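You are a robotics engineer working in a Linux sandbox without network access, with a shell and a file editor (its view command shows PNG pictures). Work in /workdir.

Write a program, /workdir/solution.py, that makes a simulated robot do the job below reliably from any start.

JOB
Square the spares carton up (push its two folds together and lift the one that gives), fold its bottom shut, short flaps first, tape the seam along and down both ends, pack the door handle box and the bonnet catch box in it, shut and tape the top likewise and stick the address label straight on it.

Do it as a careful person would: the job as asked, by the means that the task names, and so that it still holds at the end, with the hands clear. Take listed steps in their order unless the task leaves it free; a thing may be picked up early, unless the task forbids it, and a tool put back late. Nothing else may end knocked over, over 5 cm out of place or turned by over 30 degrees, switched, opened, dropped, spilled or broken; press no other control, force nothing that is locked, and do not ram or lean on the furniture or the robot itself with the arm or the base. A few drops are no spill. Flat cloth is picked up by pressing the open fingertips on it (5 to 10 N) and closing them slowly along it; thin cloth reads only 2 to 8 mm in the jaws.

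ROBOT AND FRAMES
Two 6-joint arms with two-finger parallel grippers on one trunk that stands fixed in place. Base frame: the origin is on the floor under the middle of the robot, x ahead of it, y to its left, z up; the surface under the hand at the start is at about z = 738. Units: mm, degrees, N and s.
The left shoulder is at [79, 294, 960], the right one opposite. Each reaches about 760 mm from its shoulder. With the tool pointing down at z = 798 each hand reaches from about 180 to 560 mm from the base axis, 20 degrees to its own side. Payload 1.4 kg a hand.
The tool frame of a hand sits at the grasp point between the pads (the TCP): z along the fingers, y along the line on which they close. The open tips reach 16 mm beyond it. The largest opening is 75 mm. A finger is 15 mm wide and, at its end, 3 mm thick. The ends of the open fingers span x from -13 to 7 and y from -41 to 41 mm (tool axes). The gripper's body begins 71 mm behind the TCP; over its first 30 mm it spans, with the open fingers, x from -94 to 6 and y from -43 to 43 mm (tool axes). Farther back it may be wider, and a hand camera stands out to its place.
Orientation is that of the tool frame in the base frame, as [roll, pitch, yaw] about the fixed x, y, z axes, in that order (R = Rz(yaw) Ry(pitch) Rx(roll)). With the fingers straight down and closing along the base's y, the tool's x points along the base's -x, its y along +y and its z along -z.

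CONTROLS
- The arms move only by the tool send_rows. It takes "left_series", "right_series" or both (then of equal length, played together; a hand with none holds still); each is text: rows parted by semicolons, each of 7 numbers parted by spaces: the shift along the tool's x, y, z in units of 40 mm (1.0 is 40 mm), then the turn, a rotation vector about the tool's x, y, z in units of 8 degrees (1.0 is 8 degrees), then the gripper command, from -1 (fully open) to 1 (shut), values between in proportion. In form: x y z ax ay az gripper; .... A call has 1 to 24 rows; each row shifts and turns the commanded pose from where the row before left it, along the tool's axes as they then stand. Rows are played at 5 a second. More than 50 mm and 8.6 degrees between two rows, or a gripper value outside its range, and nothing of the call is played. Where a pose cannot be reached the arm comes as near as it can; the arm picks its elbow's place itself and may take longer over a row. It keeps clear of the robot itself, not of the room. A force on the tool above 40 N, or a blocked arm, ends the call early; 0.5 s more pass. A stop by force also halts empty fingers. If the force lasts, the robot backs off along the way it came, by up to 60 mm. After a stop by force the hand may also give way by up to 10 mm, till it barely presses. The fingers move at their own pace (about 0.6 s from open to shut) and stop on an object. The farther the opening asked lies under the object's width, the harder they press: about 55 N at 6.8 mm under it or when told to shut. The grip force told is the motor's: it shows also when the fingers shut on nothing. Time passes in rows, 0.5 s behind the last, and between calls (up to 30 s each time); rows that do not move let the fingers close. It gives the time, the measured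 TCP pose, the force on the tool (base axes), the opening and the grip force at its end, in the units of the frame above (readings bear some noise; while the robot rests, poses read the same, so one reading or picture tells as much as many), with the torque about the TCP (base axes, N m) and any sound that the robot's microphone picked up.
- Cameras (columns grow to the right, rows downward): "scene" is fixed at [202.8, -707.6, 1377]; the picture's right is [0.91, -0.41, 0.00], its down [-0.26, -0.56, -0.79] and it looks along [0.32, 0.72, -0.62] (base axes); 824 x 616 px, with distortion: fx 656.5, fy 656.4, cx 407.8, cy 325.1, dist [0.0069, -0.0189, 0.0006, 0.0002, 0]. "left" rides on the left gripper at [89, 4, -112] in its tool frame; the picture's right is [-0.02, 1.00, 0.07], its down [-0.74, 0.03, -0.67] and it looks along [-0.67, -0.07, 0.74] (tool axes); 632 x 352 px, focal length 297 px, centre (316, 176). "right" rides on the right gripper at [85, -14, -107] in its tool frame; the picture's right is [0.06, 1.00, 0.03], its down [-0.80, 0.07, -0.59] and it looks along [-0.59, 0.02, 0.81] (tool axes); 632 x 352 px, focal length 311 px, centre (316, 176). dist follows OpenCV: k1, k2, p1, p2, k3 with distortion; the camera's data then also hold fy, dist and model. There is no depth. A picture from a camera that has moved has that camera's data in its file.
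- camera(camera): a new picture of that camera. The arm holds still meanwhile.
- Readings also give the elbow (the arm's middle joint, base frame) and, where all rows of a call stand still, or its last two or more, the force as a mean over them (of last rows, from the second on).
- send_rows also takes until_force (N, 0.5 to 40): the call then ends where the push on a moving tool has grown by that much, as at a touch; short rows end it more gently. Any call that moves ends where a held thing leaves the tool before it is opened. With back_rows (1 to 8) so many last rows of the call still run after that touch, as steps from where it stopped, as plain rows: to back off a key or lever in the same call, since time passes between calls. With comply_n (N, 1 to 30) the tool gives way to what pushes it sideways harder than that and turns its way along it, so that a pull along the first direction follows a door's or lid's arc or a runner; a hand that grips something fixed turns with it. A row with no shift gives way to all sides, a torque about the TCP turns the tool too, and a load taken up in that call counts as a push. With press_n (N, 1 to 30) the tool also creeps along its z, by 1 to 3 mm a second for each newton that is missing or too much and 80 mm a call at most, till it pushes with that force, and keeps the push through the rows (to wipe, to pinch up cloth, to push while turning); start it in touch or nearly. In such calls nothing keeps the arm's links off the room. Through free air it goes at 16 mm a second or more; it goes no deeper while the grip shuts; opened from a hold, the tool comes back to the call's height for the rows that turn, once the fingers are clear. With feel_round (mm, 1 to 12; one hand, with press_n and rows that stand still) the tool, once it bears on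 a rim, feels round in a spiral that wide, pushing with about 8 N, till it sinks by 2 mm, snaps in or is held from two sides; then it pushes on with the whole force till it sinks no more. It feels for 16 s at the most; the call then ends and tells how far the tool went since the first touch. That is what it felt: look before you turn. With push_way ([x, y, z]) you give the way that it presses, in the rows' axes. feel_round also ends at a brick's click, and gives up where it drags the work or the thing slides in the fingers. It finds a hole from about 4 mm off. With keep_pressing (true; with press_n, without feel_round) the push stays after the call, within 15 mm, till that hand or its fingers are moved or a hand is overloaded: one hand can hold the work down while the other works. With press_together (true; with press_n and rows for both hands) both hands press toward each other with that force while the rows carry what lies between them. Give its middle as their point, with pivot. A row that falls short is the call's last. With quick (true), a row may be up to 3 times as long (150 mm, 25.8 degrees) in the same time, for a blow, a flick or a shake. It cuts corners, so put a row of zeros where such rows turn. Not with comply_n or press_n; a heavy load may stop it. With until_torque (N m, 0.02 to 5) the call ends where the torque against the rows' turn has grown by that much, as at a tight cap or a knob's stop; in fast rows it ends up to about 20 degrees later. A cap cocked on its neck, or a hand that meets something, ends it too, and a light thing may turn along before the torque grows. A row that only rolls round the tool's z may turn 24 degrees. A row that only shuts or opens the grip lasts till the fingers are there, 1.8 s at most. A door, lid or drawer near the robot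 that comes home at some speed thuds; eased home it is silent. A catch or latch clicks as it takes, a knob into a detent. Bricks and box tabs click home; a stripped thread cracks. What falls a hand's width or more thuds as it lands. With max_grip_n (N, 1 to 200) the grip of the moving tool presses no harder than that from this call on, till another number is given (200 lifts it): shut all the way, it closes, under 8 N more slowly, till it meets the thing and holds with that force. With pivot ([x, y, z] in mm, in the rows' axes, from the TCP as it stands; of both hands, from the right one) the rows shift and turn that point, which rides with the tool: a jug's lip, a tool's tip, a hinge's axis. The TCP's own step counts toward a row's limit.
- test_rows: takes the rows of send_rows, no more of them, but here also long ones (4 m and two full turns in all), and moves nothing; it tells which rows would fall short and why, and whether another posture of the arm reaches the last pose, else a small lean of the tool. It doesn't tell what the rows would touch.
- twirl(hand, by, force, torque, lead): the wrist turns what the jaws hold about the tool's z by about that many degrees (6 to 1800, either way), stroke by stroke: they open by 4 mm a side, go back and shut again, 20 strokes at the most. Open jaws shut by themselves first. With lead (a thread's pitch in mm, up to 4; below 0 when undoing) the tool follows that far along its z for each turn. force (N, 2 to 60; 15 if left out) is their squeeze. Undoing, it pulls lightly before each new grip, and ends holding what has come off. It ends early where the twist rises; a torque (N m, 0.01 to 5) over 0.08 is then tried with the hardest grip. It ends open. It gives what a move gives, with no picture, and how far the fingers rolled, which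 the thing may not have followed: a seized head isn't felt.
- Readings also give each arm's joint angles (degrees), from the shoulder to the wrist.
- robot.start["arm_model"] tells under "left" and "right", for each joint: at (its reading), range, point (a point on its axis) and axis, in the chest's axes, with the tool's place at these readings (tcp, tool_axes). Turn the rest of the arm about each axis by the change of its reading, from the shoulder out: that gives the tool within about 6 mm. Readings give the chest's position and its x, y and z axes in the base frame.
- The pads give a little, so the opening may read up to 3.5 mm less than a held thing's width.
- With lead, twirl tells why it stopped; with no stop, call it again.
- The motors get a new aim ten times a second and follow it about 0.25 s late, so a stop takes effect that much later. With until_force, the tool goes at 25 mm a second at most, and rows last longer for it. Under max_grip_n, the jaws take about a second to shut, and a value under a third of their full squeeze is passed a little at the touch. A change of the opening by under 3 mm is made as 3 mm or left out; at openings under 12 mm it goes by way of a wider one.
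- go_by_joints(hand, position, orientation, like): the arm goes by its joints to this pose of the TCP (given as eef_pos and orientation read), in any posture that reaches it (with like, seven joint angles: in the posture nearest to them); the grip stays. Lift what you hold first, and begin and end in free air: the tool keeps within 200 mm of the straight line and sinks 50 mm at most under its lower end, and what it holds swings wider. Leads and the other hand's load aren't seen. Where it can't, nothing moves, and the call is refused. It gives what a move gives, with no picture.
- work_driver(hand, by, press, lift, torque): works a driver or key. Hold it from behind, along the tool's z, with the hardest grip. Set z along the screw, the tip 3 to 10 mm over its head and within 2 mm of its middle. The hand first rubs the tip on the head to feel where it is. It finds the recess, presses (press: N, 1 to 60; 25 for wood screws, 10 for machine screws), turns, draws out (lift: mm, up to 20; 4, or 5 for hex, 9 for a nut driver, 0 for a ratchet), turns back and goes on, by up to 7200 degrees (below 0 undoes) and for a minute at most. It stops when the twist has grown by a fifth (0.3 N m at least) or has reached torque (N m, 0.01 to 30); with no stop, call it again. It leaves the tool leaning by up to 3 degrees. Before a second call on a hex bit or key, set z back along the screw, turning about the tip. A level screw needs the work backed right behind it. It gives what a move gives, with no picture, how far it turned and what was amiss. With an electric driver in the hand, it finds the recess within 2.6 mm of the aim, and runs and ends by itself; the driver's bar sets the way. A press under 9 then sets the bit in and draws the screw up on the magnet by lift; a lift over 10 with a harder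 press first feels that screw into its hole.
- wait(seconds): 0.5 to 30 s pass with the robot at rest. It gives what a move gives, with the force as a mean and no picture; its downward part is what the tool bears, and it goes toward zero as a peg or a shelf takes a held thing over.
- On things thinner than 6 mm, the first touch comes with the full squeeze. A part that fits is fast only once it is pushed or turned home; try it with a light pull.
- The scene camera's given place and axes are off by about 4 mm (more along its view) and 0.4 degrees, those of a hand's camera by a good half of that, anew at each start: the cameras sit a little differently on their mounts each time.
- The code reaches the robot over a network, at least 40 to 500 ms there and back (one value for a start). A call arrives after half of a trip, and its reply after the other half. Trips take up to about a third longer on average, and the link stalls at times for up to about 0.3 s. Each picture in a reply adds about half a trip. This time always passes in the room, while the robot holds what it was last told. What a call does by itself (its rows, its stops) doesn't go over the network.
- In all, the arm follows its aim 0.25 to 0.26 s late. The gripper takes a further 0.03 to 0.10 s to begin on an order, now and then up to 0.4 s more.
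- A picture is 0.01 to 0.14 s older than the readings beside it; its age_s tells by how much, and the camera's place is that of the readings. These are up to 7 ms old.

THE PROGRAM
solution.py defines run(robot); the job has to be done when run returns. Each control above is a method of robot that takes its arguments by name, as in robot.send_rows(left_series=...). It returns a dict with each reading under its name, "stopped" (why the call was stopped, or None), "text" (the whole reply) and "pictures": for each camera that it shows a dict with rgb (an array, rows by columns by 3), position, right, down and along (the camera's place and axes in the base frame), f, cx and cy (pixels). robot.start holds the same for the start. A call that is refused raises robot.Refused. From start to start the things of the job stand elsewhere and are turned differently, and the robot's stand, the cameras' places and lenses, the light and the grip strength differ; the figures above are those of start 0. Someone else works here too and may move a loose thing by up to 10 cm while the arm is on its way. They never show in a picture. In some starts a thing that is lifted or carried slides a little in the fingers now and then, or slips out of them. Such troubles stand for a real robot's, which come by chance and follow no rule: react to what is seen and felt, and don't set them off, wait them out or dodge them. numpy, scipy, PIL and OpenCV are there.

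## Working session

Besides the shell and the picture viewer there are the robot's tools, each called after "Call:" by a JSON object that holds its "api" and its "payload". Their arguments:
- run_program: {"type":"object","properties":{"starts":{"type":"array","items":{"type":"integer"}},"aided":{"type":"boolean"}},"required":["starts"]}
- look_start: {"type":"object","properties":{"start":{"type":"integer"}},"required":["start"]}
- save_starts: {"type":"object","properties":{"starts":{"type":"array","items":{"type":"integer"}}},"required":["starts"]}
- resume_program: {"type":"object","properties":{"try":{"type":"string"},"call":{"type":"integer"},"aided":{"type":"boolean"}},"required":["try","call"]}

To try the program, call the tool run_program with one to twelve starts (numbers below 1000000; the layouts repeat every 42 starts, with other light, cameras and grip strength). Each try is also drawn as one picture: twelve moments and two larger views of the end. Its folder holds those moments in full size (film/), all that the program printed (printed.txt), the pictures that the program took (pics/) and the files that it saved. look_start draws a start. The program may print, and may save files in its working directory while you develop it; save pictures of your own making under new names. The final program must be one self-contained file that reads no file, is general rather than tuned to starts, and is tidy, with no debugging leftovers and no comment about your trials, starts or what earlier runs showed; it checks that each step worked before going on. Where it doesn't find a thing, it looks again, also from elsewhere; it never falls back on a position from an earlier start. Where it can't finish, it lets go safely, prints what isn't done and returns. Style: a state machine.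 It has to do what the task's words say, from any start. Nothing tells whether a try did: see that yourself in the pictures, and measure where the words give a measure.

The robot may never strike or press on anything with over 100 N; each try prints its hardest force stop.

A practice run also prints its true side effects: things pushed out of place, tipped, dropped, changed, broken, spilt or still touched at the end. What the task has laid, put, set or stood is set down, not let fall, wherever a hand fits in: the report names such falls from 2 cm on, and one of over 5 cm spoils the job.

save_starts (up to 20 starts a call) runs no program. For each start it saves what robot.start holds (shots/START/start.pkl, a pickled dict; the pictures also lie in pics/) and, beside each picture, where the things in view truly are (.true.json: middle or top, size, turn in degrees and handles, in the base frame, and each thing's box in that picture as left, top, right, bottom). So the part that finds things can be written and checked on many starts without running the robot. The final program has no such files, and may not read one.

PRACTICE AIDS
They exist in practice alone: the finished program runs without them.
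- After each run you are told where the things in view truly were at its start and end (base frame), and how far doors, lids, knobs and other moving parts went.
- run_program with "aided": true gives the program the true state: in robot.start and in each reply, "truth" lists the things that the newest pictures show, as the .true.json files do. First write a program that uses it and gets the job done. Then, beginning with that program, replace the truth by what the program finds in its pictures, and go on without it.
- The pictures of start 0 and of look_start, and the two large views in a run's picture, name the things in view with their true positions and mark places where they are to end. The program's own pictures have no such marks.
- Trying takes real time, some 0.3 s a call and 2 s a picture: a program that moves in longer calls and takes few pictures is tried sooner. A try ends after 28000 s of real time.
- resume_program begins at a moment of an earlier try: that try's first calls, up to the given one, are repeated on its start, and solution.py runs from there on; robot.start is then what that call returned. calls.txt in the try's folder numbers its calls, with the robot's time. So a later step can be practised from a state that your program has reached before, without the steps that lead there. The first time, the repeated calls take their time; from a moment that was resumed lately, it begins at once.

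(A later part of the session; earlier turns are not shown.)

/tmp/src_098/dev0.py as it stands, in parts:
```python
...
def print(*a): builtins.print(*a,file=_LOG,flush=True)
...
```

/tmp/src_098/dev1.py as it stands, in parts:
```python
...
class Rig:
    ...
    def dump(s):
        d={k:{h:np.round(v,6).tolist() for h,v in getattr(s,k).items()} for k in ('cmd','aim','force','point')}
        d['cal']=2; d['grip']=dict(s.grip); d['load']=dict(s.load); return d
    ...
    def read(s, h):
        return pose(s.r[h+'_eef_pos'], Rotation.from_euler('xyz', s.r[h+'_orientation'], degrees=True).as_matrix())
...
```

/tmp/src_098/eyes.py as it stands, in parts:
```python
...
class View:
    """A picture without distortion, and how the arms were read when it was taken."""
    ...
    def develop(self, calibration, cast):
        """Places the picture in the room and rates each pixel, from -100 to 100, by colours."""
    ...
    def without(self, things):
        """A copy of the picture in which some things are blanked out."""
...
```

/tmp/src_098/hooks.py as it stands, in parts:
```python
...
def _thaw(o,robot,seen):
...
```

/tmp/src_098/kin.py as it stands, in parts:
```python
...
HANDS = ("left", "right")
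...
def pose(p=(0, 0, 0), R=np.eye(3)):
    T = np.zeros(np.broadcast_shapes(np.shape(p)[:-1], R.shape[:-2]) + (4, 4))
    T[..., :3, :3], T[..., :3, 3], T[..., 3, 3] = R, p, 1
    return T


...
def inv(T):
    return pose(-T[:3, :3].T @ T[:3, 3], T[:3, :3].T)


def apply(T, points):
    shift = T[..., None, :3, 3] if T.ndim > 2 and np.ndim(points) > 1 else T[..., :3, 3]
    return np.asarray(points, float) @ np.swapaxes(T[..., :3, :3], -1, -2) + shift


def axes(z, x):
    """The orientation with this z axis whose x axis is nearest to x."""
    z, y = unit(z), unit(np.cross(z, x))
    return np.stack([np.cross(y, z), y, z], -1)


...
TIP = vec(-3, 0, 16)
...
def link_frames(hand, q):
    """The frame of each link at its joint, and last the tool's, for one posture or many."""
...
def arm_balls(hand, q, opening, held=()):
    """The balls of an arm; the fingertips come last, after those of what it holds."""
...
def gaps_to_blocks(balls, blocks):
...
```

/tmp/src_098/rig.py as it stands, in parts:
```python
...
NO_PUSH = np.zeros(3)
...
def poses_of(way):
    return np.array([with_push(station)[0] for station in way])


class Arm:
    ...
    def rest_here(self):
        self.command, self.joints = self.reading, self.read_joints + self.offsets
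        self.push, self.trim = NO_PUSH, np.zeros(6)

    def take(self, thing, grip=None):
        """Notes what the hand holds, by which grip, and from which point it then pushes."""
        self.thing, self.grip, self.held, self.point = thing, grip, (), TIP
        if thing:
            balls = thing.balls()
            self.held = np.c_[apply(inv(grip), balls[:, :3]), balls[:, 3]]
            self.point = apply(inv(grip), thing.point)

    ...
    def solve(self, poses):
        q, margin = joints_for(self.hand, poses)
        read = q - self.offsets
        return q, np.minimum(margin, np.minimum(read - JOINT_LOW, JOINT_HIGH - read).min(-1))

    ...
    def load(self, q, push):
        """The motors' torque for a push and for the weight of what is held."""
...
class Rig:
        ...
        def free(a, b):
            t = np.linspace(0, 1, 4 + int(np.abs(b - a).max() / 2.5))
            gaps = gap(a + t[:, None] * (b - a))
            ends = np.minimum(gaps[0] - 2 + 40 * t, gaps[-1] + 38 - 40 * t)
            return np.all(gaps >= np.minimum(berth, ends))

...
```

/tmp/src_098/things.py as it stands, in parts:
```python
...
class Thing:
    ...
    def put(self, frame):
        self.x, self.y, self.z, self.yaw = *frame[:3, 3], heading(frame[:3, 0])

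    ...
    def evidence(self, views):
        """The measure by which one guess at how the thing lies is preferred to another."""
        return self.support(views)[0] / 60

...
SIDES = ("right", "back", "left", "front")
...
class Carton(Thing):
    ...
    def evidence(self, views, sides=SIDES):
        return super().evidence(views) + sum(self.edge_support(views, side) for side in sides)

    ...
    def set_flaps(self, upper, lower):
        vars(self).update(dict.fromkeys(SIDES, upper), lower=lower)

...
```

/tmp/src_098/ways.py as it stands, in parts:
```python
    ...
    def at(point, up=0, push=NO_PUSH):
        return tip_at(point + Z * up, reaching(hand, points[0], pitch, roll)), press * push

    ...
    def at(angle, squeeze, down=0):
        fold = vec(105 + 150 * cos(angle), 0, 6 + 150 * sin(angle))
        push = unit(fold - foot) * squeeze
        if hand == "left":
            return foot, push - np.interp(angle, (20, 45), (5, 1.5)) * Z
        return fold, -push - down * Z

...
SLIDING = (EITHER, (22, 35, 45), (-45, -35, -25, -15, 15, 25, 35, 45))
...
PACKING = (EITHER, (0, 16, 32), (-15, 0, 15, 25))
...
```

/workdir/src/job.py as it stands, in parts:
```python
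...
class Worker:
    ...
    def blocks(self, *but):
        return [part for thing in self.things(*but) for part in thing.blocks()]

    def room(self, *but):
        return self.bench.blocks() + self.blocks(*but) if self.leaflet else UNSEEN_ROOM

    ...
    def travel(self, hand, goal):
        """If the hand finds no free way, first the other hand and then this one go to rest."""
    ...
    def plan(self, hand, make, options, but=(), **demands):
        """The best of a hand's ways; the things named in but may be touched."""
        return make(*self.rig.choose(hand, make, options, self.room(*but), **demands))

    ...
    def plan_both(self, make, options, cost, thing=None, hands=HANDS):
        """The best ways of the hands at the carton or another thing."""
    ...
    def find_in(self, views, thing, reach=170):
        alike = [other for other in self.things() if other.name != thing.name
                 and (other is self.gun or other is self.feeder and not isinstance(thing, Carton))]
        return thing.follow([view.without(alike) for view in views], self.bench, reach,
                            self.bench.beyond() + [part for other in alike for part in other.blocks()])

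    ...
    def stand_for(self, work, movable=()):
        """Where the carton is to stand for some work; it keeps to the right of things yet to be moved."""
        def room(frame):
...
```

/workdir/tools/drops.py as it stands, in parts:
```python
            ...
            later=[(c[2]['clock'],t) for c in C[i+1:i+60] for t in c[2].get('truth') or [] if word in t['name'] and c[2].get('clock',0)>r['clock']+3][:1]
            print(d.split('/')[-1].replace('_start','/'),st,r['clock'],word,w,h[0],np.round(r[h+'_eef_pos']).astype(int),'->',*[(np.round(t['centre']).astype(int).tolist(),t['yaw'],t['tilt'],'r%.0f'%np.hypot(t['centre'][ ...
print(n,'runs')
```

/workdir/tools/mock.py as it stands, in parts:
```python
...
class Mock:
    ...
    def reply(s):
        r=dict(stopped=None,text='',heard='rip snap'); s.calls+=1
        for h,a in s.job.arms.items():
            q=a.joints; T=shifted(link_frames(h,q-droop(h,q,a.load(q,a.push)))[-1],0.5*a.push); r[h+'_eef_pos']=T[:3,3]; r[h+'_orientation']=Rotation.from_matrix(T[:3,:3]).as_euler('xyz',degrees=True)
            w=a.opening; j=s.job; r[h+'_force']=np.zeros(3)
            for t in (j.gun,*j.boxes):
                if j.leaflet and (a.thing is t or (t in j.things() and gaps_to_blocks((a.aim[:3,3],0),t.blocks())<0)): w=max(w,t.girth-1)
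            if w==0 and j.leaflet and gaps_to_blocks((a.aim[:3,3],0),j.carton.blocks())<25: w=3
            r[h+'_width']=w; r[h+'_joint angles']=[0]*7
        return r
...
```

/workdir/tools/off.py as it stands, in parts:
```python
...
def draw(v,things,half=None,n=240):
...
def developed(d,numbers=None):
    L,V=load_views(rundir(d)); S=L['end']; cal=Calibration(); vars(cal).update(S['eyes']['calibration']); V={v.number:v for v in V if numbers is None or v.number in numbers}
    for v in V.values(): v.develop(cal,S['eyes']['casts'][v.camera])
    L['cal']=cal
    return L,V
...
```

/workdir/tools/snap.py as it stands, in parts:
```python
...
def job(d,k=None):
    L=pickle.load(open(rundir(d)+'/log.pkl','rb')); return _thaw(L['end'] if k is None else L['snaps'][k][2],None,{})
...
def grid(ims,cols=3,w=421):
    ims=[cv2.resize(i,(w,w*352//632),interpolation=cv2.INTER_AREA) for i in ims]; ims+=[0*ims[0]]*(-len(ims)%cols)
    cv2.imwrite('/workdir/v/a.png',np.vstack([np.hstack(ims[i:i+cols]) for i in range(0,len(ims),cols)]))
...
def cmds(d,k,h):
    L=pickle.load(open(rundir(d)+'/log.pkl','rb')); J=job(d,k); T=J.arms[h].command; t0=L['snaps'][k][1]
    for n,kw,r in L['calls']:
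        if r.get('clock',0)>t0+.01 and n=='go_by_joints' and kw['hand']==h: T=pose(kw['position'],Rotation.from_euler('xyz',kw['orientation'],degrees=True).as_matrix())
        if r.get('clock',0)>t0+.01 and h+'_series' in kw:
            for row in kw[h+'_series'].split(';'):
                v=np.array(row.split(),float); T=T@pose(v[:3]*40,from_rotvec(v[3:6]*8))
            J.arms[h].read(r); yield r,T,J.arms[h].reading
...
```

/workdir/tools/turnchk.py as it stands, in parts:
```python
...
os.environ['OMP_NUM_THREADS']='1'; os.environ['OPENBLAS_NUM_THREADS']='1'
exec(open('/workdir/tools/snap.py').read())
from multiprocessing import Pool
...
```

View /workdir/runs/098_start412/pics/732_left.png

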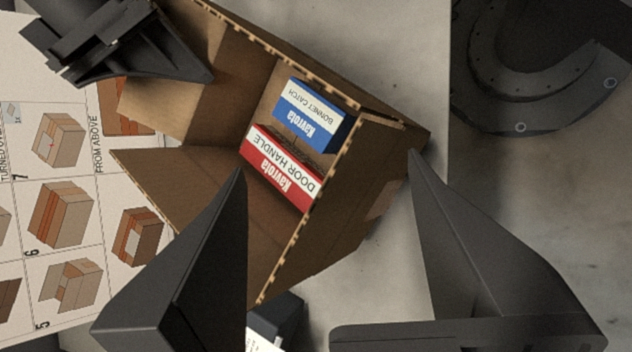

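```bash
cd /workdir && cat > /tmp/t5.py <<'E'
exec(open('/workdir/tools/snap.py').read())
J=job('099_start412',21); d='runs/098_start412/pics/'
def setarm(h,n):
    P=json.load(open(d+'%d_%s.json'%(n,h))); T=pose(P['position'],axes(P['along'],P['right']))@inv(J.eyes.mounts[h]); a=J.arms[h]
    a.take(None); a.push=NO_PUSH
    a.read({h+'_orientation':Rotation.from_matrix(T[:3,:3]).as_euler('xyz',degrees=True),h+'_eef_pos':T[:3,3],h+'_width':75,h+'_joint angles':[0]*7}); a.rest_here(); a.opening=75
def view(n,c):
    P=json.load(open(d+'%d_%s.json'%(n,c))); P['rgb']=cv2.imread(d+'%d_%s.png'%(n,c))[:,:,::-1]; v=View(c,P,J.arms); v.develop(J.eyes.calibration,J.eyes.casts[c]); return v
C=J.carton
def show(): print(round(C.x),round(C.y),round(C.yaw),[getattr(C,s) for s in SIDES],SIDES)
setarm('left',663); setarm('right',667); C.put(J.bench.at(380,-230,-75)); V=[view(663,'left'),view(667,'right'),view(669,'scene')]; J.find_in(V,C); show()
box=J.waiting[0]; setarm('left',714)
way=J.plan('right',partial(packing_way,C,box,False),PACKING,[C],opening=box.girth,cost=lambda end,pitch,lean:(pitch+abs(lean))/3)
a=J.arms['right']; a.read_joints=a.solve(poses_of(way)[0])[0]-a.offsets; a.width=60
V=[view(714,'left')]; setarm('right',718); V+=[view(718,'right'),view(720,'scene')]
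J.find_in(V,C); show()
grid([draw(v,[C]) for v in V]+[np.uint8(v.rgb[:,:,::-1]*v.free[...,None]) for v in V])
for ang in range(-18,115,12):
    c=copy.copy(C); c.right=ang; print(ang,round(c.evidence(V,['right']),1),end='; ')
print()
J.packed.append(J.waiting.pop(0))
goal=J.stand_for('short'); print('goal',goal[:3,3])
ways=J.plan_both(partial(sliding_way,C,goal),SLIDING,lambda hand,side,tilt,lean:abs(abs(lean)-25)/3+9*(tilt<30))
def swing(h,P):
    a=J.arms[h]; Q=[a.joints,*P]; c=copy.copy(C); c.set_flaps(0.,90)
    for p,q in itertools.pairwise(Q):
        for t in np.linspace(0,1,13):
            x=p+t*(q-p); print(h,apply(inv(C.frame)@link_frames(h,x)[-1],TIP).round(),gaps_to_blocks(arm_balls(h,x,0),c.blocks()).min().round())
    a.joints=P[-1]
J.rig.swing=swing
for h in HANDS: J.arms[h].width=J.arms[h].opening=0
for h in HANDS: J.rig.travel(h,ways[h][0],J.room())
E
python3 /tmp/t5.py; grep -n "FINGER_BALLS =" -B8 -A4 src/kin.py
```

```text
377 -232 -76 [np.float64(0.0), np.float64(-3.0), np.float64(0.0), np.float64(0.0)] ('right', 'back', 'left', 'front')
375 -233 -75 [np.float64(36.0), np.float64(-3.0), np.float64(0.0), np.float64(0.0)] ('right', 'back', 'left', 'front')
-18 884.8; -6 885.7; 6 886.6; 18 886.6; 30 884.6; 42 883.5; 54 883.8; 66 884.6; 78 883.5; 90 881.0; 102 877.4; 114 881.1; 
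goal [378.  -70.  730.7]
left [-116.   16.  267.] 89.0
left [-118.   17.  257.] 80.0
left [-120.   19.  248.] 70.0
left [-122.   20.  238.] 61.0
left [-125.   22.  228.] 53.0
left [-127.   23.  218.] 45.0
left [-130.   24.  208.] 37.0
left [-133.   25.  199.] 31.0
left [-136.   26.  189.] 28.0
left [-139.   26.  179.] 27.0
left [-142.   27.  169.] 30.0
left [-146.   28.  160.] 34.0
left [-150.   28.  150.] 37.0
left [-150.   28.  150.] 37.0
left [-148.   26.  144.] 36.0
left [-147.   24.  138.] 34.0
left [-145.   21.  131.] 33.0
left [-144.   19.  125.] 32.0
left [-143.   17.  119.] 31.0
left [-142.   15.  112.] 30.0
left [-140.   12.  106.] 29.0
left [-139.   10.  100.] 28.0
left [-138.    7.   94.] 27.0
left [-138.    5.   87.] 26.0
left [-137.    2.   81.] 25.0
left [-136.    0.   74.] 25.0
right [ -2. -83. 238.] 56.0
right [  5. -77. 235.] 53.0
right [ 12. -70. 232.] 50.0
right [ 19. -63. 229.] 47.0
right [ 26. -56. 225.] 46.0
right [ 33. -50. 221.] 45.0
right [ 41. -43. 217.] 45.0
right [ 49. -36. 213.] 46.0
right [ 57. -30. 209.] 48.0
right [ 65. -23. 204.] 42.0
right [ 73. -16. 200.] 34.0
right [ 81.  -9. 195.] 25.0
right [ 90.  -3. 190.] 15.0
right [ 90.  -3. 190.] 15.0
right [ 94.  -2. 181.] 5.0
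right [ 98.  -1. 171.] -2.0
right [103.  -0. 162.] -6.0
right [107.   1. 152.] -4.0
right [111.   1. 143.] -0.0
right [115.   1. 133.] 4.0
right [119.   1. 123.] 8.0
right [123.   1. 114.] 11.0
right [126.   1. 104.] 15.0
right [130.   1.  94.] 18.0
right [133.   1.  84.] 22.0
right [136.   0.  75.] 25.0
191-
192-LINK_BALLS = {
193-    1: [(0, 0, 0, 55), (0, 0, 100, 40), (0, 0, 180, 40)],
194-    2: [(0, 0, 0, 50), (40, 0, 30, 30), (60, 0, 55, 40), (120, 0, 60, 32), (180, 0, 60, 32)],
195-    3: [(0, 0, 0, 44), (50, 0, -30, 30), (72, 0, -74, 40)],
196-    6: [(-44, 0, -166, 42), (-44, 0, -130, 38), (-68, 20, -90, 27), (-68, -20, -90, 27),
197-        (-20, 20, -90, 27), (-20, -20, -90, 27), (20, 0, -115, 14), (55, 0, -115, 14),
198-        (92, 0, -118, 24)]}
199:FINGER_BALLS = np.array([(-82, 2, -54, 13), (-52, 2, -48, 14), (-8, 2, -48, 15), (-28, 2, -30, 13),
200-                         (-6, 2, -12, 11), (-3, 1, 10, 5)])
201-
202-
203-def arm_balls(hand, q, opening, held=()):
```

View /workdir/v/a.png

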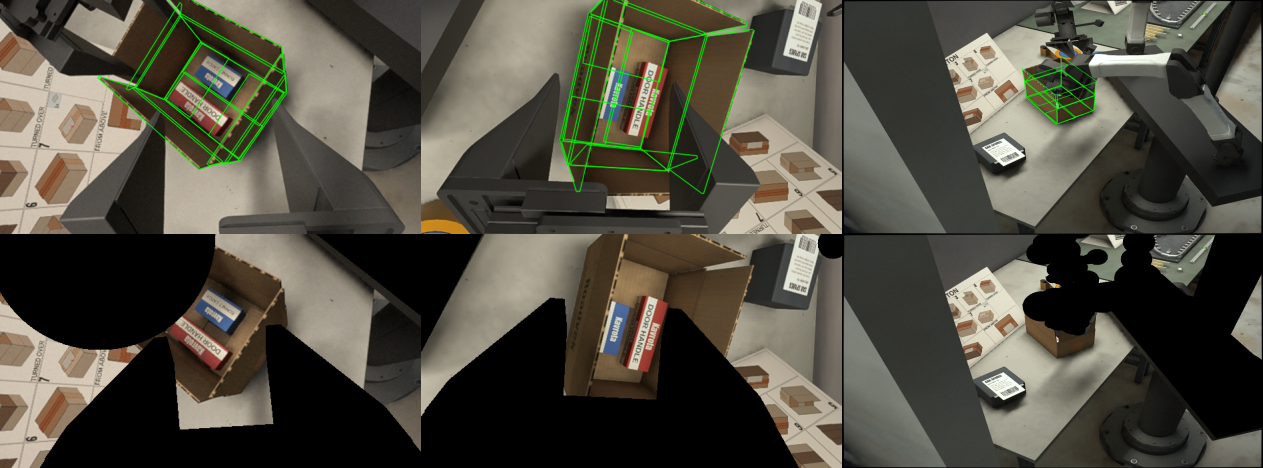

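```bash
cd /workdir && cat src/hooks.py src/hooks2.py | cut -c1-260; nproc; free -g | head -2
```

```text
# ======== dev hooks
import pickle, builtins, base64, zlib, time as _time, traceback as _tb
np.set_printoptions(precision=1, suppress=True, linewidth=170)
_LOG=open('out.txt','w'); _CALLS=[]; _VIEWS=[]; _SNAPS=[]
def print(*a): builtins.print(*a,file=_LOG,flush=True)
def _freeze(o):
    if isinstance(o,_Rec): return {'__c':'robot'}
    if isinstance(o,dict): return {k:_freeze(v) for k,v in o.items()}
    if type(o) in (list,tuple): return type(o)(_freeze(v) for v in o)
    if type(o).__name__ in globals() and hasattr(o,'__dict__') and not callable(o):
        return {'__c':type(o).__name__,'__id':id(o),**{k:_freeze(v) for k,v in vars(o).items() if not (isinstance(o,View) and k not in('camera','lens','given','place','joints','widths','held','number'))}}
    return o
def _thaw(o,robot,seen):
    if isinstance(o,dict) and '__c' in o:
        if o['__c']=='robot': return robot
        if o['__id'] not in seen:
            seen[o['__id']]=x=object.__new__(globals()[o['__c']]); vars(x).update({k:_thaw(v,robot,seen) for k,v in o.items() if k[:2]!='__'})
        return seen[o['__id']]
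    if isinstance(o,dict): return {k:_thaw(v,robot,seen) for k,v in o.items()}
    if type(o) in (list,tuple): return type(o)(_thaw(v,robot,seen) for v in o)
    return o
class _Rec:
    def __init__(s,robot): s.robot=robot; s.start=s.last=robot.start; s.Refused=robot.Refused; s.pics=0; s.truth={}
    def __getattr__(s,name):
        def call(**kw):
            r=getattr(s.robot,name)(**kw); s.pics+=name=='camera'
            if 'clock' in r: s.last=r
            s.truth.update({t['name']:dict(t,clock=s.last['clock']) for t in r.get('truth') or []})
            _CALLS.append((name,kw,{k:v for k,v in r.items() if k!='pictures'}))
            if name=='send_rows':
                for l in r['text'].split('\n'):
                    if l and not l.startswith(('left_','right_','chest','clock','left j','right j','stops so','hardest','stopped')): print('  !',r['clock'],l[:170])
            return r
        return call
_vinit=View.__init__
def _vi(self,camera,picture,arms):
    _vinit(self,camera,picture,arms); self.number=_R.pics; _VIEWS.append(_freeze(self))
View.__init__=_vi
def run(robot):
    global _R,_J
    _R=_Rec(robot); _J=None
    try:
        if _RESUME:
            _J=_thaw(pickle.loads(zlib.decompress(base64.b64decode(_RESUME))),_R,{})
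            _J.visits=Counter()
        else: _J=Job(_R)
        _main(_J)
    except Exception as e: print('CRASH',repr(e)[:200],' '.join('%s:%d'%(f.name,f.lineno) for f in _tb.extract_tb(e.__traceback__)[3:]))
    finally: print('peak MB',__import__('resource').getrusage(0).ru_maxrss//1024); pickle.dump(dict(calls=_CALLS,views=_VIEWS,snaps=_SNAPS,end=_freeze(_J)),open('log.pkl','wb'))
def _main(job): job.run()
_T0=_time.process_time()
def _truth_of(t):
    """true frame of a thing (moved into the calibrated frame once the gauge is known)"""
    T=_R.truth; n={'tape gun':'blue tape gun','address label':'label feeder','carton':'spares carton'}.get(t.name,t.name); G=getattr(_J,'gauge',np.eye(4)); extra=''
    if t.name=='carton':
        T={k.replace('spares carton ',''):v for k,v in T.items() if v['clock']>=_R.last['clock']-12}
        wall=[n for n in ('left wall','right wall','back wall') if n in T][0]
        w=-unit(T[wall]['axis']); th=T[wall]['now'] if wall!='back wall' else 180-T[wall]['now']
        u=sum(sg*unit(T[n]['axis']) for n,sg in (('back bottom flap',1),('back top flap',-1),('front bottom flap',-1),('front top flap',1)) if n in T)
        R=axes(np.cross(u,w),u); d=R@vec(cos(th),0,sin(th))*75; a=R[:,0]*105
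        c=np.mean([vec(*T[n]['pivot'])-o for n,o in (('left wall',-a+d),('right wall',a-d),('back wall',a+d)) if n in T],0); up=w[2]>.5
        fl=[T.get(s+(' top' if up else ' bottom')+' flap',{}).get('now',np.nan) for s in (('right','front','left','back') if up else SIDES)]
        extra='skew %.0f/%.0f rblf '%(t.skew,180-th if up else th)+' '.join('%.0f/%.0f'%(getattr(t,s),a) for s,a in zip(SIDES,fl))+(' TILT %.0f'%np.degrees(np.arccos(w[2])) if .1<abs(w[2])<.997 else '')
        return G@pose(c,rot(Z,heading(u))),t.middle,extra
    return G@level(*T[n]['centre'][:2],T[n]['foot_top_z'][0],T[n]['yaw']),t.frame[:3,3],'tilt %s'%T[n]['tilt'] if T[n]['tilt'] else ''
def _cmp(t,tag=''):
    try: F,p,x=_truth_of(t); e='err %s %.1f %s'%((p-F[:3,3]).round().astype(int),wrap(t.yaw-heading(F[:3,0]),180),x)
    except Exception as ex: e='skew %.0f rblf %s'%(t.skew,[int(getattr(t,s)) for s in SIDES]) if t.name=='carton' else ''
    print('  see',t.name[:6],'#%d'%_R.pics,'(%.0f %.0f %.0f)'%(t.x,t.y,t.yaw),e,tag,*['lie',t.lie]*bool(t.lie))
def _wrap(cls,name,after):
    f=getattr(cls,name)
    def g(self,*a,**k): r=f(self,*a,**k); after(self,r,*a,**k); return r
    setattr(cls,name,g)
_wrap(Thing,'follow',lambda t,r,views,*a:_cmp(t,'%.2f'%t.likeness(t.clearest(views,2))+('' if r else ' NOT FOUND')))
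def _gauge(j,r):
    if _R.truth:
        TH=[j.carton,j.feeder,*j.boxes]+[j.gun]*('blue tape gun' in _R.truth)
        A=np.array([t.frame[:3,3] for t in TH]); A[0]=j.carton.middle
        _R.truth={k:dict(v,clock=1e9) for k,v in _R.truth.items()}; B=np.array([_truth_of(t)[0][:3,3] for t in TH]); up=np.array([[0,0,150]])
        R=Rotation.align_vectors(np.r_[A-A.mean(0),up],np.r_[B-B.mean(0),up])[0].as_matrix(); j.gauge=pose(A.mean(0)-R@B.mean(0),R); print('  gauge',A.mean(0)-B.mean(0),to_rotvec(R),'worst',np.abs(apply(j.gauge,B)-A).max(0))
        _R.truth={k:dict(v,clock=0) for k,v in _R.truth.items()}
    print('  bench',j.bench.frame[:3,3],round(heading(j.bench.frame[:3,0])),*['%s (%.0f %.0f %.0f)'%(t.name[:4],t.x,t.y,t.yaw) for t in j.things()])
def _gauge2(j,r):
    try: _gauge(j,r)
    except Exception as e: print('  no gauge',repr(e))
_wrap(Job,'survey',_gauge2)
_VERB=False
def _fol(rig,r,*a,**ways):
    if _VERB:
        C=_J.carton.top if _J.at_state in('tape','label','fold_short','fold_long') else _J.carton.frame; print('    t%.0f'%_R.last['clock'],*[x for h in ways for x in (h[0],apply(inv(C)@rig.arms[h].place,rig.arms[h].point).round().astype(int),'lag',(rig.arms[h
_wrap(Rig,'follow',_fol)
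_wrap(Rig,'choose',lambda s,r,h,*a,**k:_VERB and print('    choose',h,r if np.ndim(r[0])==0 else ''))
_step=Job.step; _STOP=None
def _st(self,state):
    global _FIRST
    if _RESUME and state=='come_home': state=self.at_state
    self.at_state=state
    if self.leaflet: self.rig.wait(0.5)
    _SNAPS.append((state,_R.last['clock'],pickle.loads(pickle.dumps(_freeze(self))))); print('%d %s t%.0f cpu%.0f'%(len(_SNAPS)-1,state,_R.last['clock'],_time.process_time()-_T0))
    if (state==_STOP and len(_SNAPS)>1) or not hasattr(self,state) or sum(s[0]=='recover' for s in _SNAPS)>_MAXREC: return None
    try: return _step(self,state)
    except Trouble: raise
    except Exception as e: print('CRASH',repr(e)[:200],' '.join('%s:%d'%(f.name,f.lineno) for f in _tb.extract_tb(e.__traceback__)[1:])); raise
Job.step=_st
_wrap(HeldGun,'sight',lambda h,r,b:print('  sight #%d slid %.0f swung %.1f support %.0f'%(_R.pics,h.slid,h.swung,h.support([b])[0])))
_TC=[None]
def _tc(c,r,v): _TC[0]=r
_wrap(Carton,'tape_contrast',_tc)
_ct=Job.check_tape
def _ct2(self):
    try: return _ct(self)
    finally: _TC[0] and print('  tape #%d'%_R.pics,(100*_TC[0][0]).round(),'top min %.0f nan %d'%(100*np.nanmin(_TC[0][1]),np.isnan(_TC[0][1]).sum()),(100*_TC[0][2]).round())
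Job.check_tape=_ct2
def _lf(l,r,views): F=inv(_J.carton.top)@l.frame; print('  label #%d at'%_R.pics,F[:2,3].round(),'yaw %.1f like %.2f'%(heading(F[:3,0]),l.likeness(views)))
_wrap(Label,'fit',_lf)
_wrap(Job,'feel_top',lambda j,r,h:print('  felt %d -> %.0f'%(h,r)))
2
               total        used        free      shared  buff/cache   available
Mem:               3           0           3           0           0           3
```

```bash
cd /workdir && cat > tools/flapev.py <<'E'
exec(open('/workdir/tools/snap.py').read())
import re
A=np.arange(-66.,115,6); out=[]
for d in sorted(glob.glob('runs/09[569]_*'))[int(sys.argv[1])::2]:
    lines=open(d+'/out.txt').read().split('\n'); todo=[]; last=None
    for l in lines:
        m=re.match(r'  see carton #(\d+) \((\S+) (\S+) (\S+)\).*rblf (\S+) (\S+) (\S+) (\S+)',l)
        if m: last=m
        m=re.match(r'(\d+) (\w+) t',l)
        if m:
            if last and prev in('check_pack','arrange','fold_short','fold_long','take_gun','check_turn'): todo.append((int(m[1]),prev,last))
            last=None; prev=m[2]
    L,V=developed(d[5:]+'$',[int(t[2][1])-i for t in todo for i in range(3)])
    for k,st,m in todo:
        J=_thaw(L['snaps'][k][2],None,{}); C=J.carton; n=int(m[1])
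        if C.lying or abs(C.x-float(m[2]))>2 or V[n].camera!='scene' or V[n-2].camera!='left': continue
        rd=[[float(x) for x in m[5+i].split('/')] for i in range(4)]
        views=[V[n-i].without([J.gun]) for i in range(3)]
        for s,(r,t) in zip(SIDES,rd):
            c=copy.copy(C); e=[]
            for a in A: setattr(c,s,a); e.append(c.evidence(views,[s]))
            out.append((d[5:],n,st,s,r,t,np.array(e)))
    del V
pickle.dump(out,open('/tmp/flap%s.pkl'%sys.argv[1],'wb'))
E
(timeout 560 python3 tools/flapev.py 0 & timeout 560 python3 tools/flapev.py 1; wait); cat > /tmp/t6.py <<'E'
import pickle,numpy as np
A=np.arange(-66.,115,6); O=sum([pickle.load(open('/tmp/flap%d.pkl'%i,'rb')) for i in (0,1)],[]); print(len(O))
np.set_printoptions(precision=0,suppress=True,linewidth=200)
from collections import defaultdict
D=defaultdict(list)
for d,n,st,s,r,t,e in O:
    if np.isnan(t): continue
    near=e[abs(A-t)<=9].max(); far=abs(A-t)>24; mis=e[far].max()-near
    D[s,'up' if t<20 else 'half' if t<70 else 'down'].append(-mis)
    if mis>0: print(d,n,st,s,r,t,'best',A[e.argmax()],'by %.1f'%mis)
for k in sorted(D): print(k,len(D[k]),np.percentile(D[k],(0,2,10,25,50)))
E
python3 /tmp/t6.py
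```

```text
1184
095_start358 95 take_gun right 87.0 89.0 best 114.0 by 0.2
095_start381 104 check_pack front 90.0 1.0 best 90.0 by 19.6
095_start381 116 check_pack front 87.0 1.0 best 84.0 by 6.4
096_start384 132 take_gun right 114.0 89.0 best 114.0 by 1.2
096_start395 80 take_gun right 111.0 89.0 best 114.0 by 1.0
099_start429 74 fold_long right 108.0 89.0 best 108.0 by 1.2
099_start429 77 take_gun right 114.0 89.0 best 114.0 by 0.8
095_start377 74 take_gun right 87.0 89.0 best 114.0 by 2.3
095_start390 100 arrange back 0.0 90.0 best 0.0 by 157.1
095_start390 100 arrange left -12.0 90.0 best -12.0 by 40.0
095_start390 100 arrange front 6.0 90.0 best 6.0 by 93.4
095_start390 144 arrange right 3.0 90.0 best 6.0 by 66.6
095_start390 144 arrange back -15.0 90.0 best -18.0 by 207.3
095_start390 144 arrange left -15.0 90.0 best -24.0 by 35.2
095_start390 144 arrange front -9.0 90.0 best -42.0 by 3.2
096_start396 104 check_pack front 84.0 0.0 best 84.0 by 11.1
096_start396 109 check_pack front 90.0 -0.0 best 90.0 by 4.1
099_start420 136 check_pack front 3.0 1.0 best 90.0 by 14.8
099_start420 141 check_pack front 3.0 -0.0 best 84.0 by 3.4
099_start420 144 fold_short front 3.0 -0.0 best 114.0 by 3.6
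('back', 'down') 2 [-207. -206. -202. -195. -182.]
('back', 'half') 120 [ 2.  4. 11. 17. 30.]
('back', 'up') 174 [  2.  41.  65.  85. 115.]
('front', 'down') 2 [-93. -92. -84. -71. -48.]
('front', 'half') 120 [10. 16. 27. 37. 48.]
('front', 'up') 174 [-20.  -5.  16.  32.  57.]
('left', 'down') 183 [-40.   4.   8.  17.  26.]
('left', 'up') 113 [15. 21. 38. 59. 82.]
('right', 'down') 182 [-67.  -1.   3.   6.  10.]
('right', 'up') 113 [ 7.  9. 18. 30. 44.]
```

```bash
cd /workdir && grep -n "set_flaps" src/*.py; grep -B8 -A8 "no free way" runs/099_start430/out.txt | cut -c1-150;  grep -B3 -A5 "did not give" runs/099_start430/out.txt | cut -c1-150; sed -n '/    def square/,/    def stand_up/p;/    def fold_long/,/    def turn/p' src/job.py | tail -135; python3 - <<'E'
import pickle,glob
for d in sorted(glob.glob('/workdir/runs/09[2569]_*')):
    try: S=pickle.load(open(d+'/log.pkl','rb'))['snaps'][2][2]; print([round(b['length']) for b in S['boxes']],end='')
    except Exception as e: pass
E
```

```text
src/job.py:880:        carton.set_flaps(upper=0.0, lower=90)
src/job.py:883:            carton.set_flaps(upper=90.0, lower=0)
src/job.py:997:        self.carton.set_flaps(upper=90.0, lower=90)
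src/job.py:1006:        self.carton.set_flaps(upper=90.0, lower=90)
src/things.py:485:            self.set_flaps(0.0, self.lower)
src/things.py:488:    def set_flaps(self, upper, lower):
src/things.py:528:            self.set_flaps(0.0, self.lower)
  ! 1945.7 heard: rip
  ! 1946.9 heard: rip
  ! 1948.4 heard: rip
  ! 1949.8 heard: rip
  ! 1951.4 heard: rip
  ! 1967.7 heard: rip
  ! 1969.7 heard: rip
  ! 1971.1 heard: snap
tape: the right hand finds no free way
33 recover t2040 cpu400
  see carton #175 (414 -99 -45) err [-3  0  3] -0.6 skew 94/92 rblf 114/90 108/90 114/90 111/90 0.94
34 check_tape t2086 cpu407
  see carton #178 (415 -99 -45) err [-3 -1  3] -0.7 skew 94/92 rblf 114/90 108/90 114/90 111/90 0.94
  tape #182 [16. 14. 14. 18. 18.] top min 49 nan 0 [nan]
35 make_way t2106 cpu412
  see addres #183 (664 -39 -115) err [-1 -6  0] -1.2  0.62
36 peel t2113 cpu414
6 lay_out t398 cpu93
  see carton #71 (381 -115 -102) err [-3 -1  0] -0.9 skew 2/2 rblf 0/nan 0/0 0/0 0/-0 0.98
7 square t418 cpu107
square: the fold did not give
8 recover t444 cpu108
  see carton #74 (379 -86 -102) err [-3  0  0] -0.4 skew 2/2 rblf 0/nan 0/0 0/0 0/0 0.98
9 lay_out t462 cpu108
  see bonnet #75 (462 155 -40) err [ 3 -3  0] -0.3  0.45
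  see bonnet #76 (461 155 -40) err [ 2 -3  0] -0.6  0.49
  see carton #79 (379 -87 -103) err [-3  0  0] -0.8 skew 2/2 rblf 0/nan 0/0 0/0 0/0 0.98
10 square t531 cpu139
square: the fold did not give
11 recover t556 cpu140
  see carton #82 (382 -65 -104) err [-2 -1  0] -1.2 skew 2/2 rblf 0/nan 0/0 0/0 0/0 0.98
12 lay_out t575 cpu141
  see carton #85 (381 -66 -103) err [-3 -1  0] -0.9 skew 2/2 rblf 0/nan 0/0 0/0 0/0 0.98
  see carton #88 (378 -84 -90) err [-2 -1  0] -0.9 skew 2/2 rblf 0/nan 0/0 0/0 0/0 0.98
    def stand_up(self):
    def fold_long(self):
        """Folds the long flaps in over the short ones."""
        carton, rig = self.carton, self.rig
        self.slide(self.stand_for("long"))
        if max(carton.back, carton.front) < 28 and min(carton.left, carton.right) < 58:
            return "fold_short"
        if carton.back < 28:
            hinge = carton.hinge("back")
            ways = {"left": self.plan("left", partial(tucking_way, hinge), TUCKING, [carton]),
                    "right": self.plan("right", partial(pinning_way, hinge), PINNING, [carton])}
            self.begin(ways, left=40, right=75)
            self.along(ways, 1, 2, 12)
            rig.jaws(left=0)
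            rig.go(8, right=ways["right"][2])
            rig.follow(8, 4, left=ways["left"][2:5])
            rig.wait(10)
            rig.go(left=ways["left"][5])
            rig.jaws(left=40)
            rig.go(12, left=ways["left"][6], right=ways["right"][0])
            carton.back = 35.0
            self.locate(carton)
        self.crease()
        self.locate(carton)
        if min(carton.back, carton.front) < 42:
            raise Trouble("the long flaps do not stay down")
        self.done.add(f"fold the {self.end}")
        return "take_gun"

    def take_gun(self):
        """Places the carton for taping and takes the gun up, which may have to be turned first."""
        gun = self.gun
        self.slide(self.stand_for("tape"))
        if min(self.carton.back, self.carton.front) < 33:
            return "fold_long"
        views = self.locate(gun, ["right"])
        if self.room_at_gun(gun.frame[None], TAKING_UP).max() > 4:
            self.pick("right", gun, TAPING_GRIP, views)
            return "tape"
        self.move_gun(self.gun_places(TAKING_UP), views)
        return "take_gun"

    def fetch_gun(self):
        """Lays the gun, which has fallen, on its plate again and clear of the work."""
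        gun = self.gun
        if gun.lie % 180:
            self.move_gun([place @ leaning_over(gun) for place in self.gun_places(
                from_above(leaning_over(gun), gun_grips(gun)))], self.locate(gun, ["right"]))
            gun.put(self.bench.at(gun.x, gun.y, gun.yaw))
        elif gun.lie:
            self.flip_gun(self.locate(gun, ["right"]))
        else:
            self.move_gun(self.gun_places(TAKING_UP), self.locate(gun, ["right"]))
            if not gun.fallen:
                return "recover"
        gun.fallen = True
        self.locate_fallen(gun)
        return "fetch_gun"

    def sight_roller(self):
        """Looks how the gun now sits in the jaws."""
        arm = self.arms["right"]
        held, arm.held = HeldGun(arm.place, arm.grip), ()
        firm = held.sight(*self.eyes.look("left"))
        arm.take(self.gun, held.grip)
        if not firm:
            raise Trouble("the tape gun has shifted in the jaws")

    def tape(self):
        """Holds the flaps shut and tapes up the far end, along the seam and down the near end."""
        carton, rig, gun_hand = self.carton, self.rig, self.arms["right"]

        def stations(path):
            return taping_way(carton.top, gun_hand.grip, path)

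        self.locate(carton, ["left"])
        shut = {"left": self.plan("left", partial(shutting_way, carton.top), SHUTTING, [carton], opening=70)}
        self.begin(shut, left=70)
        rig.go(12, right=shifted(gun_hand.aim, 40 * Z))
        self.travel("right", stations(TAPE_APPROACH)[0])
        rig.settle("right")
        self.sight_roller()
        press = {"left": self.plan("left", partial(steadying_way, carton.top), PRESSING, [carton], ample=30,
                                   cost=lambda bearing, tilt, roll: tilt / 3,
                                   other=self.gun_sweep(carton.top, gun_hand.grip))}
        self.along(shut, 1, 5)
        if self.arms["left"].lag[2] < -20:
            raise Trouble("the flaps do not shut")
        ajar, carton.back, carton.front = carton.back, 90.0, 90.0
        rig.track("right", stations(TAPE_APPROACH[1:]))
        rig.sounds = ""
        rig.track("right", stations(TAPE_START))
        carton.put(carton.frame @ pose(np.clip(5.5 - gun_hand.lag @ carton.frame[:3, 0], -9, 9) * X))
        rig.track("right", stations(TAPE_UP))
        for hop in (18, 22, 26):
            rig.track("right", stations([(106, hop, 84, 0.2), (99, 12.5, 85, 2)]))
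            if gun_hand.lag @ carton.frame[:3, 0] > -4:
                break
        rig.track("right", stations(TAPE_ON))
        if "rip" not in rig.sounds:
            carton.back = carton.front = ajar
            raise Trouble("the tape did not take")
        gun_hand.take(self.gun, pose((gun_hand.lag[2] - 2) * X) @ gun_hand.grip)
        self.along(shut, 5, None, 12)
        self.rest("left")
        rig.track("right", stations(TAPE_ALONG))
        self.begin(press)
        self.along(press, 1, None)
        rig.track("right", stations(TAPE_DOWN + TAPE_CUT))
        rig.follow(10, 4, right=stations(TAPE_LEAVE))
        rig.follow(12, left=press["left"][::-1])
        with suppress(NoRoom):
            self.rest("left")
        self.put_down("right", self.gun.frame)
        return "check_tape"

    def check_tape(self):
        """Looks at the seam and at both ends; where tape is missing, it is taped again."""
        carton = self.carton
        views = self.locate(carton)
        if carton.back + carton.front < 144:
            return "take_gun"
        for aside, (hand, end) in itertools.product((-100, -40, -160), OUTWARD.items()):
            if not np.all(carton.tape_contrast(views)[1 + end] > 0.07):
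                target, place = apply(carton.top, [(109 * end, 0, -40), (295 * end, aside, 115)])
                with suppress(NoRoom):
                    views += self.eyes.look_at(hand, target, place, self.room())
        bare = max(np.count_nonzero(contrast < 0.07) for contrast in carton.tape_contrast(views))
        if bare < 2:
            self.done.add(f"tape the {self.end}")
        elif self.visits["check_tape", len(self.packed)] < 4:
            raise Trouble("the tape does not cover the seam")
        return "make_way" if self.packed else "turn"

    def turn(self):
[123, 80][123, 82][126, 83][122, 78][127, 81][128, 82][133, 90][141, 95][123, 78][122, 78][135, 88][127, 90][134, 91][119, 78][124, 81][138, 90][133, 84][126, 83][121, 80][122, 81][124, 80][129, 83][143, 91][133, 90][123, 80][136, 84][136, 89][123, 79][134, 90][124, 78][129, 81][130, 83][126, 79][127, 83][129, 84][120, 79][123, 79][127, 82][128, 133][126, 84][122, 82][135, 89][133, 85][123, 79]
```

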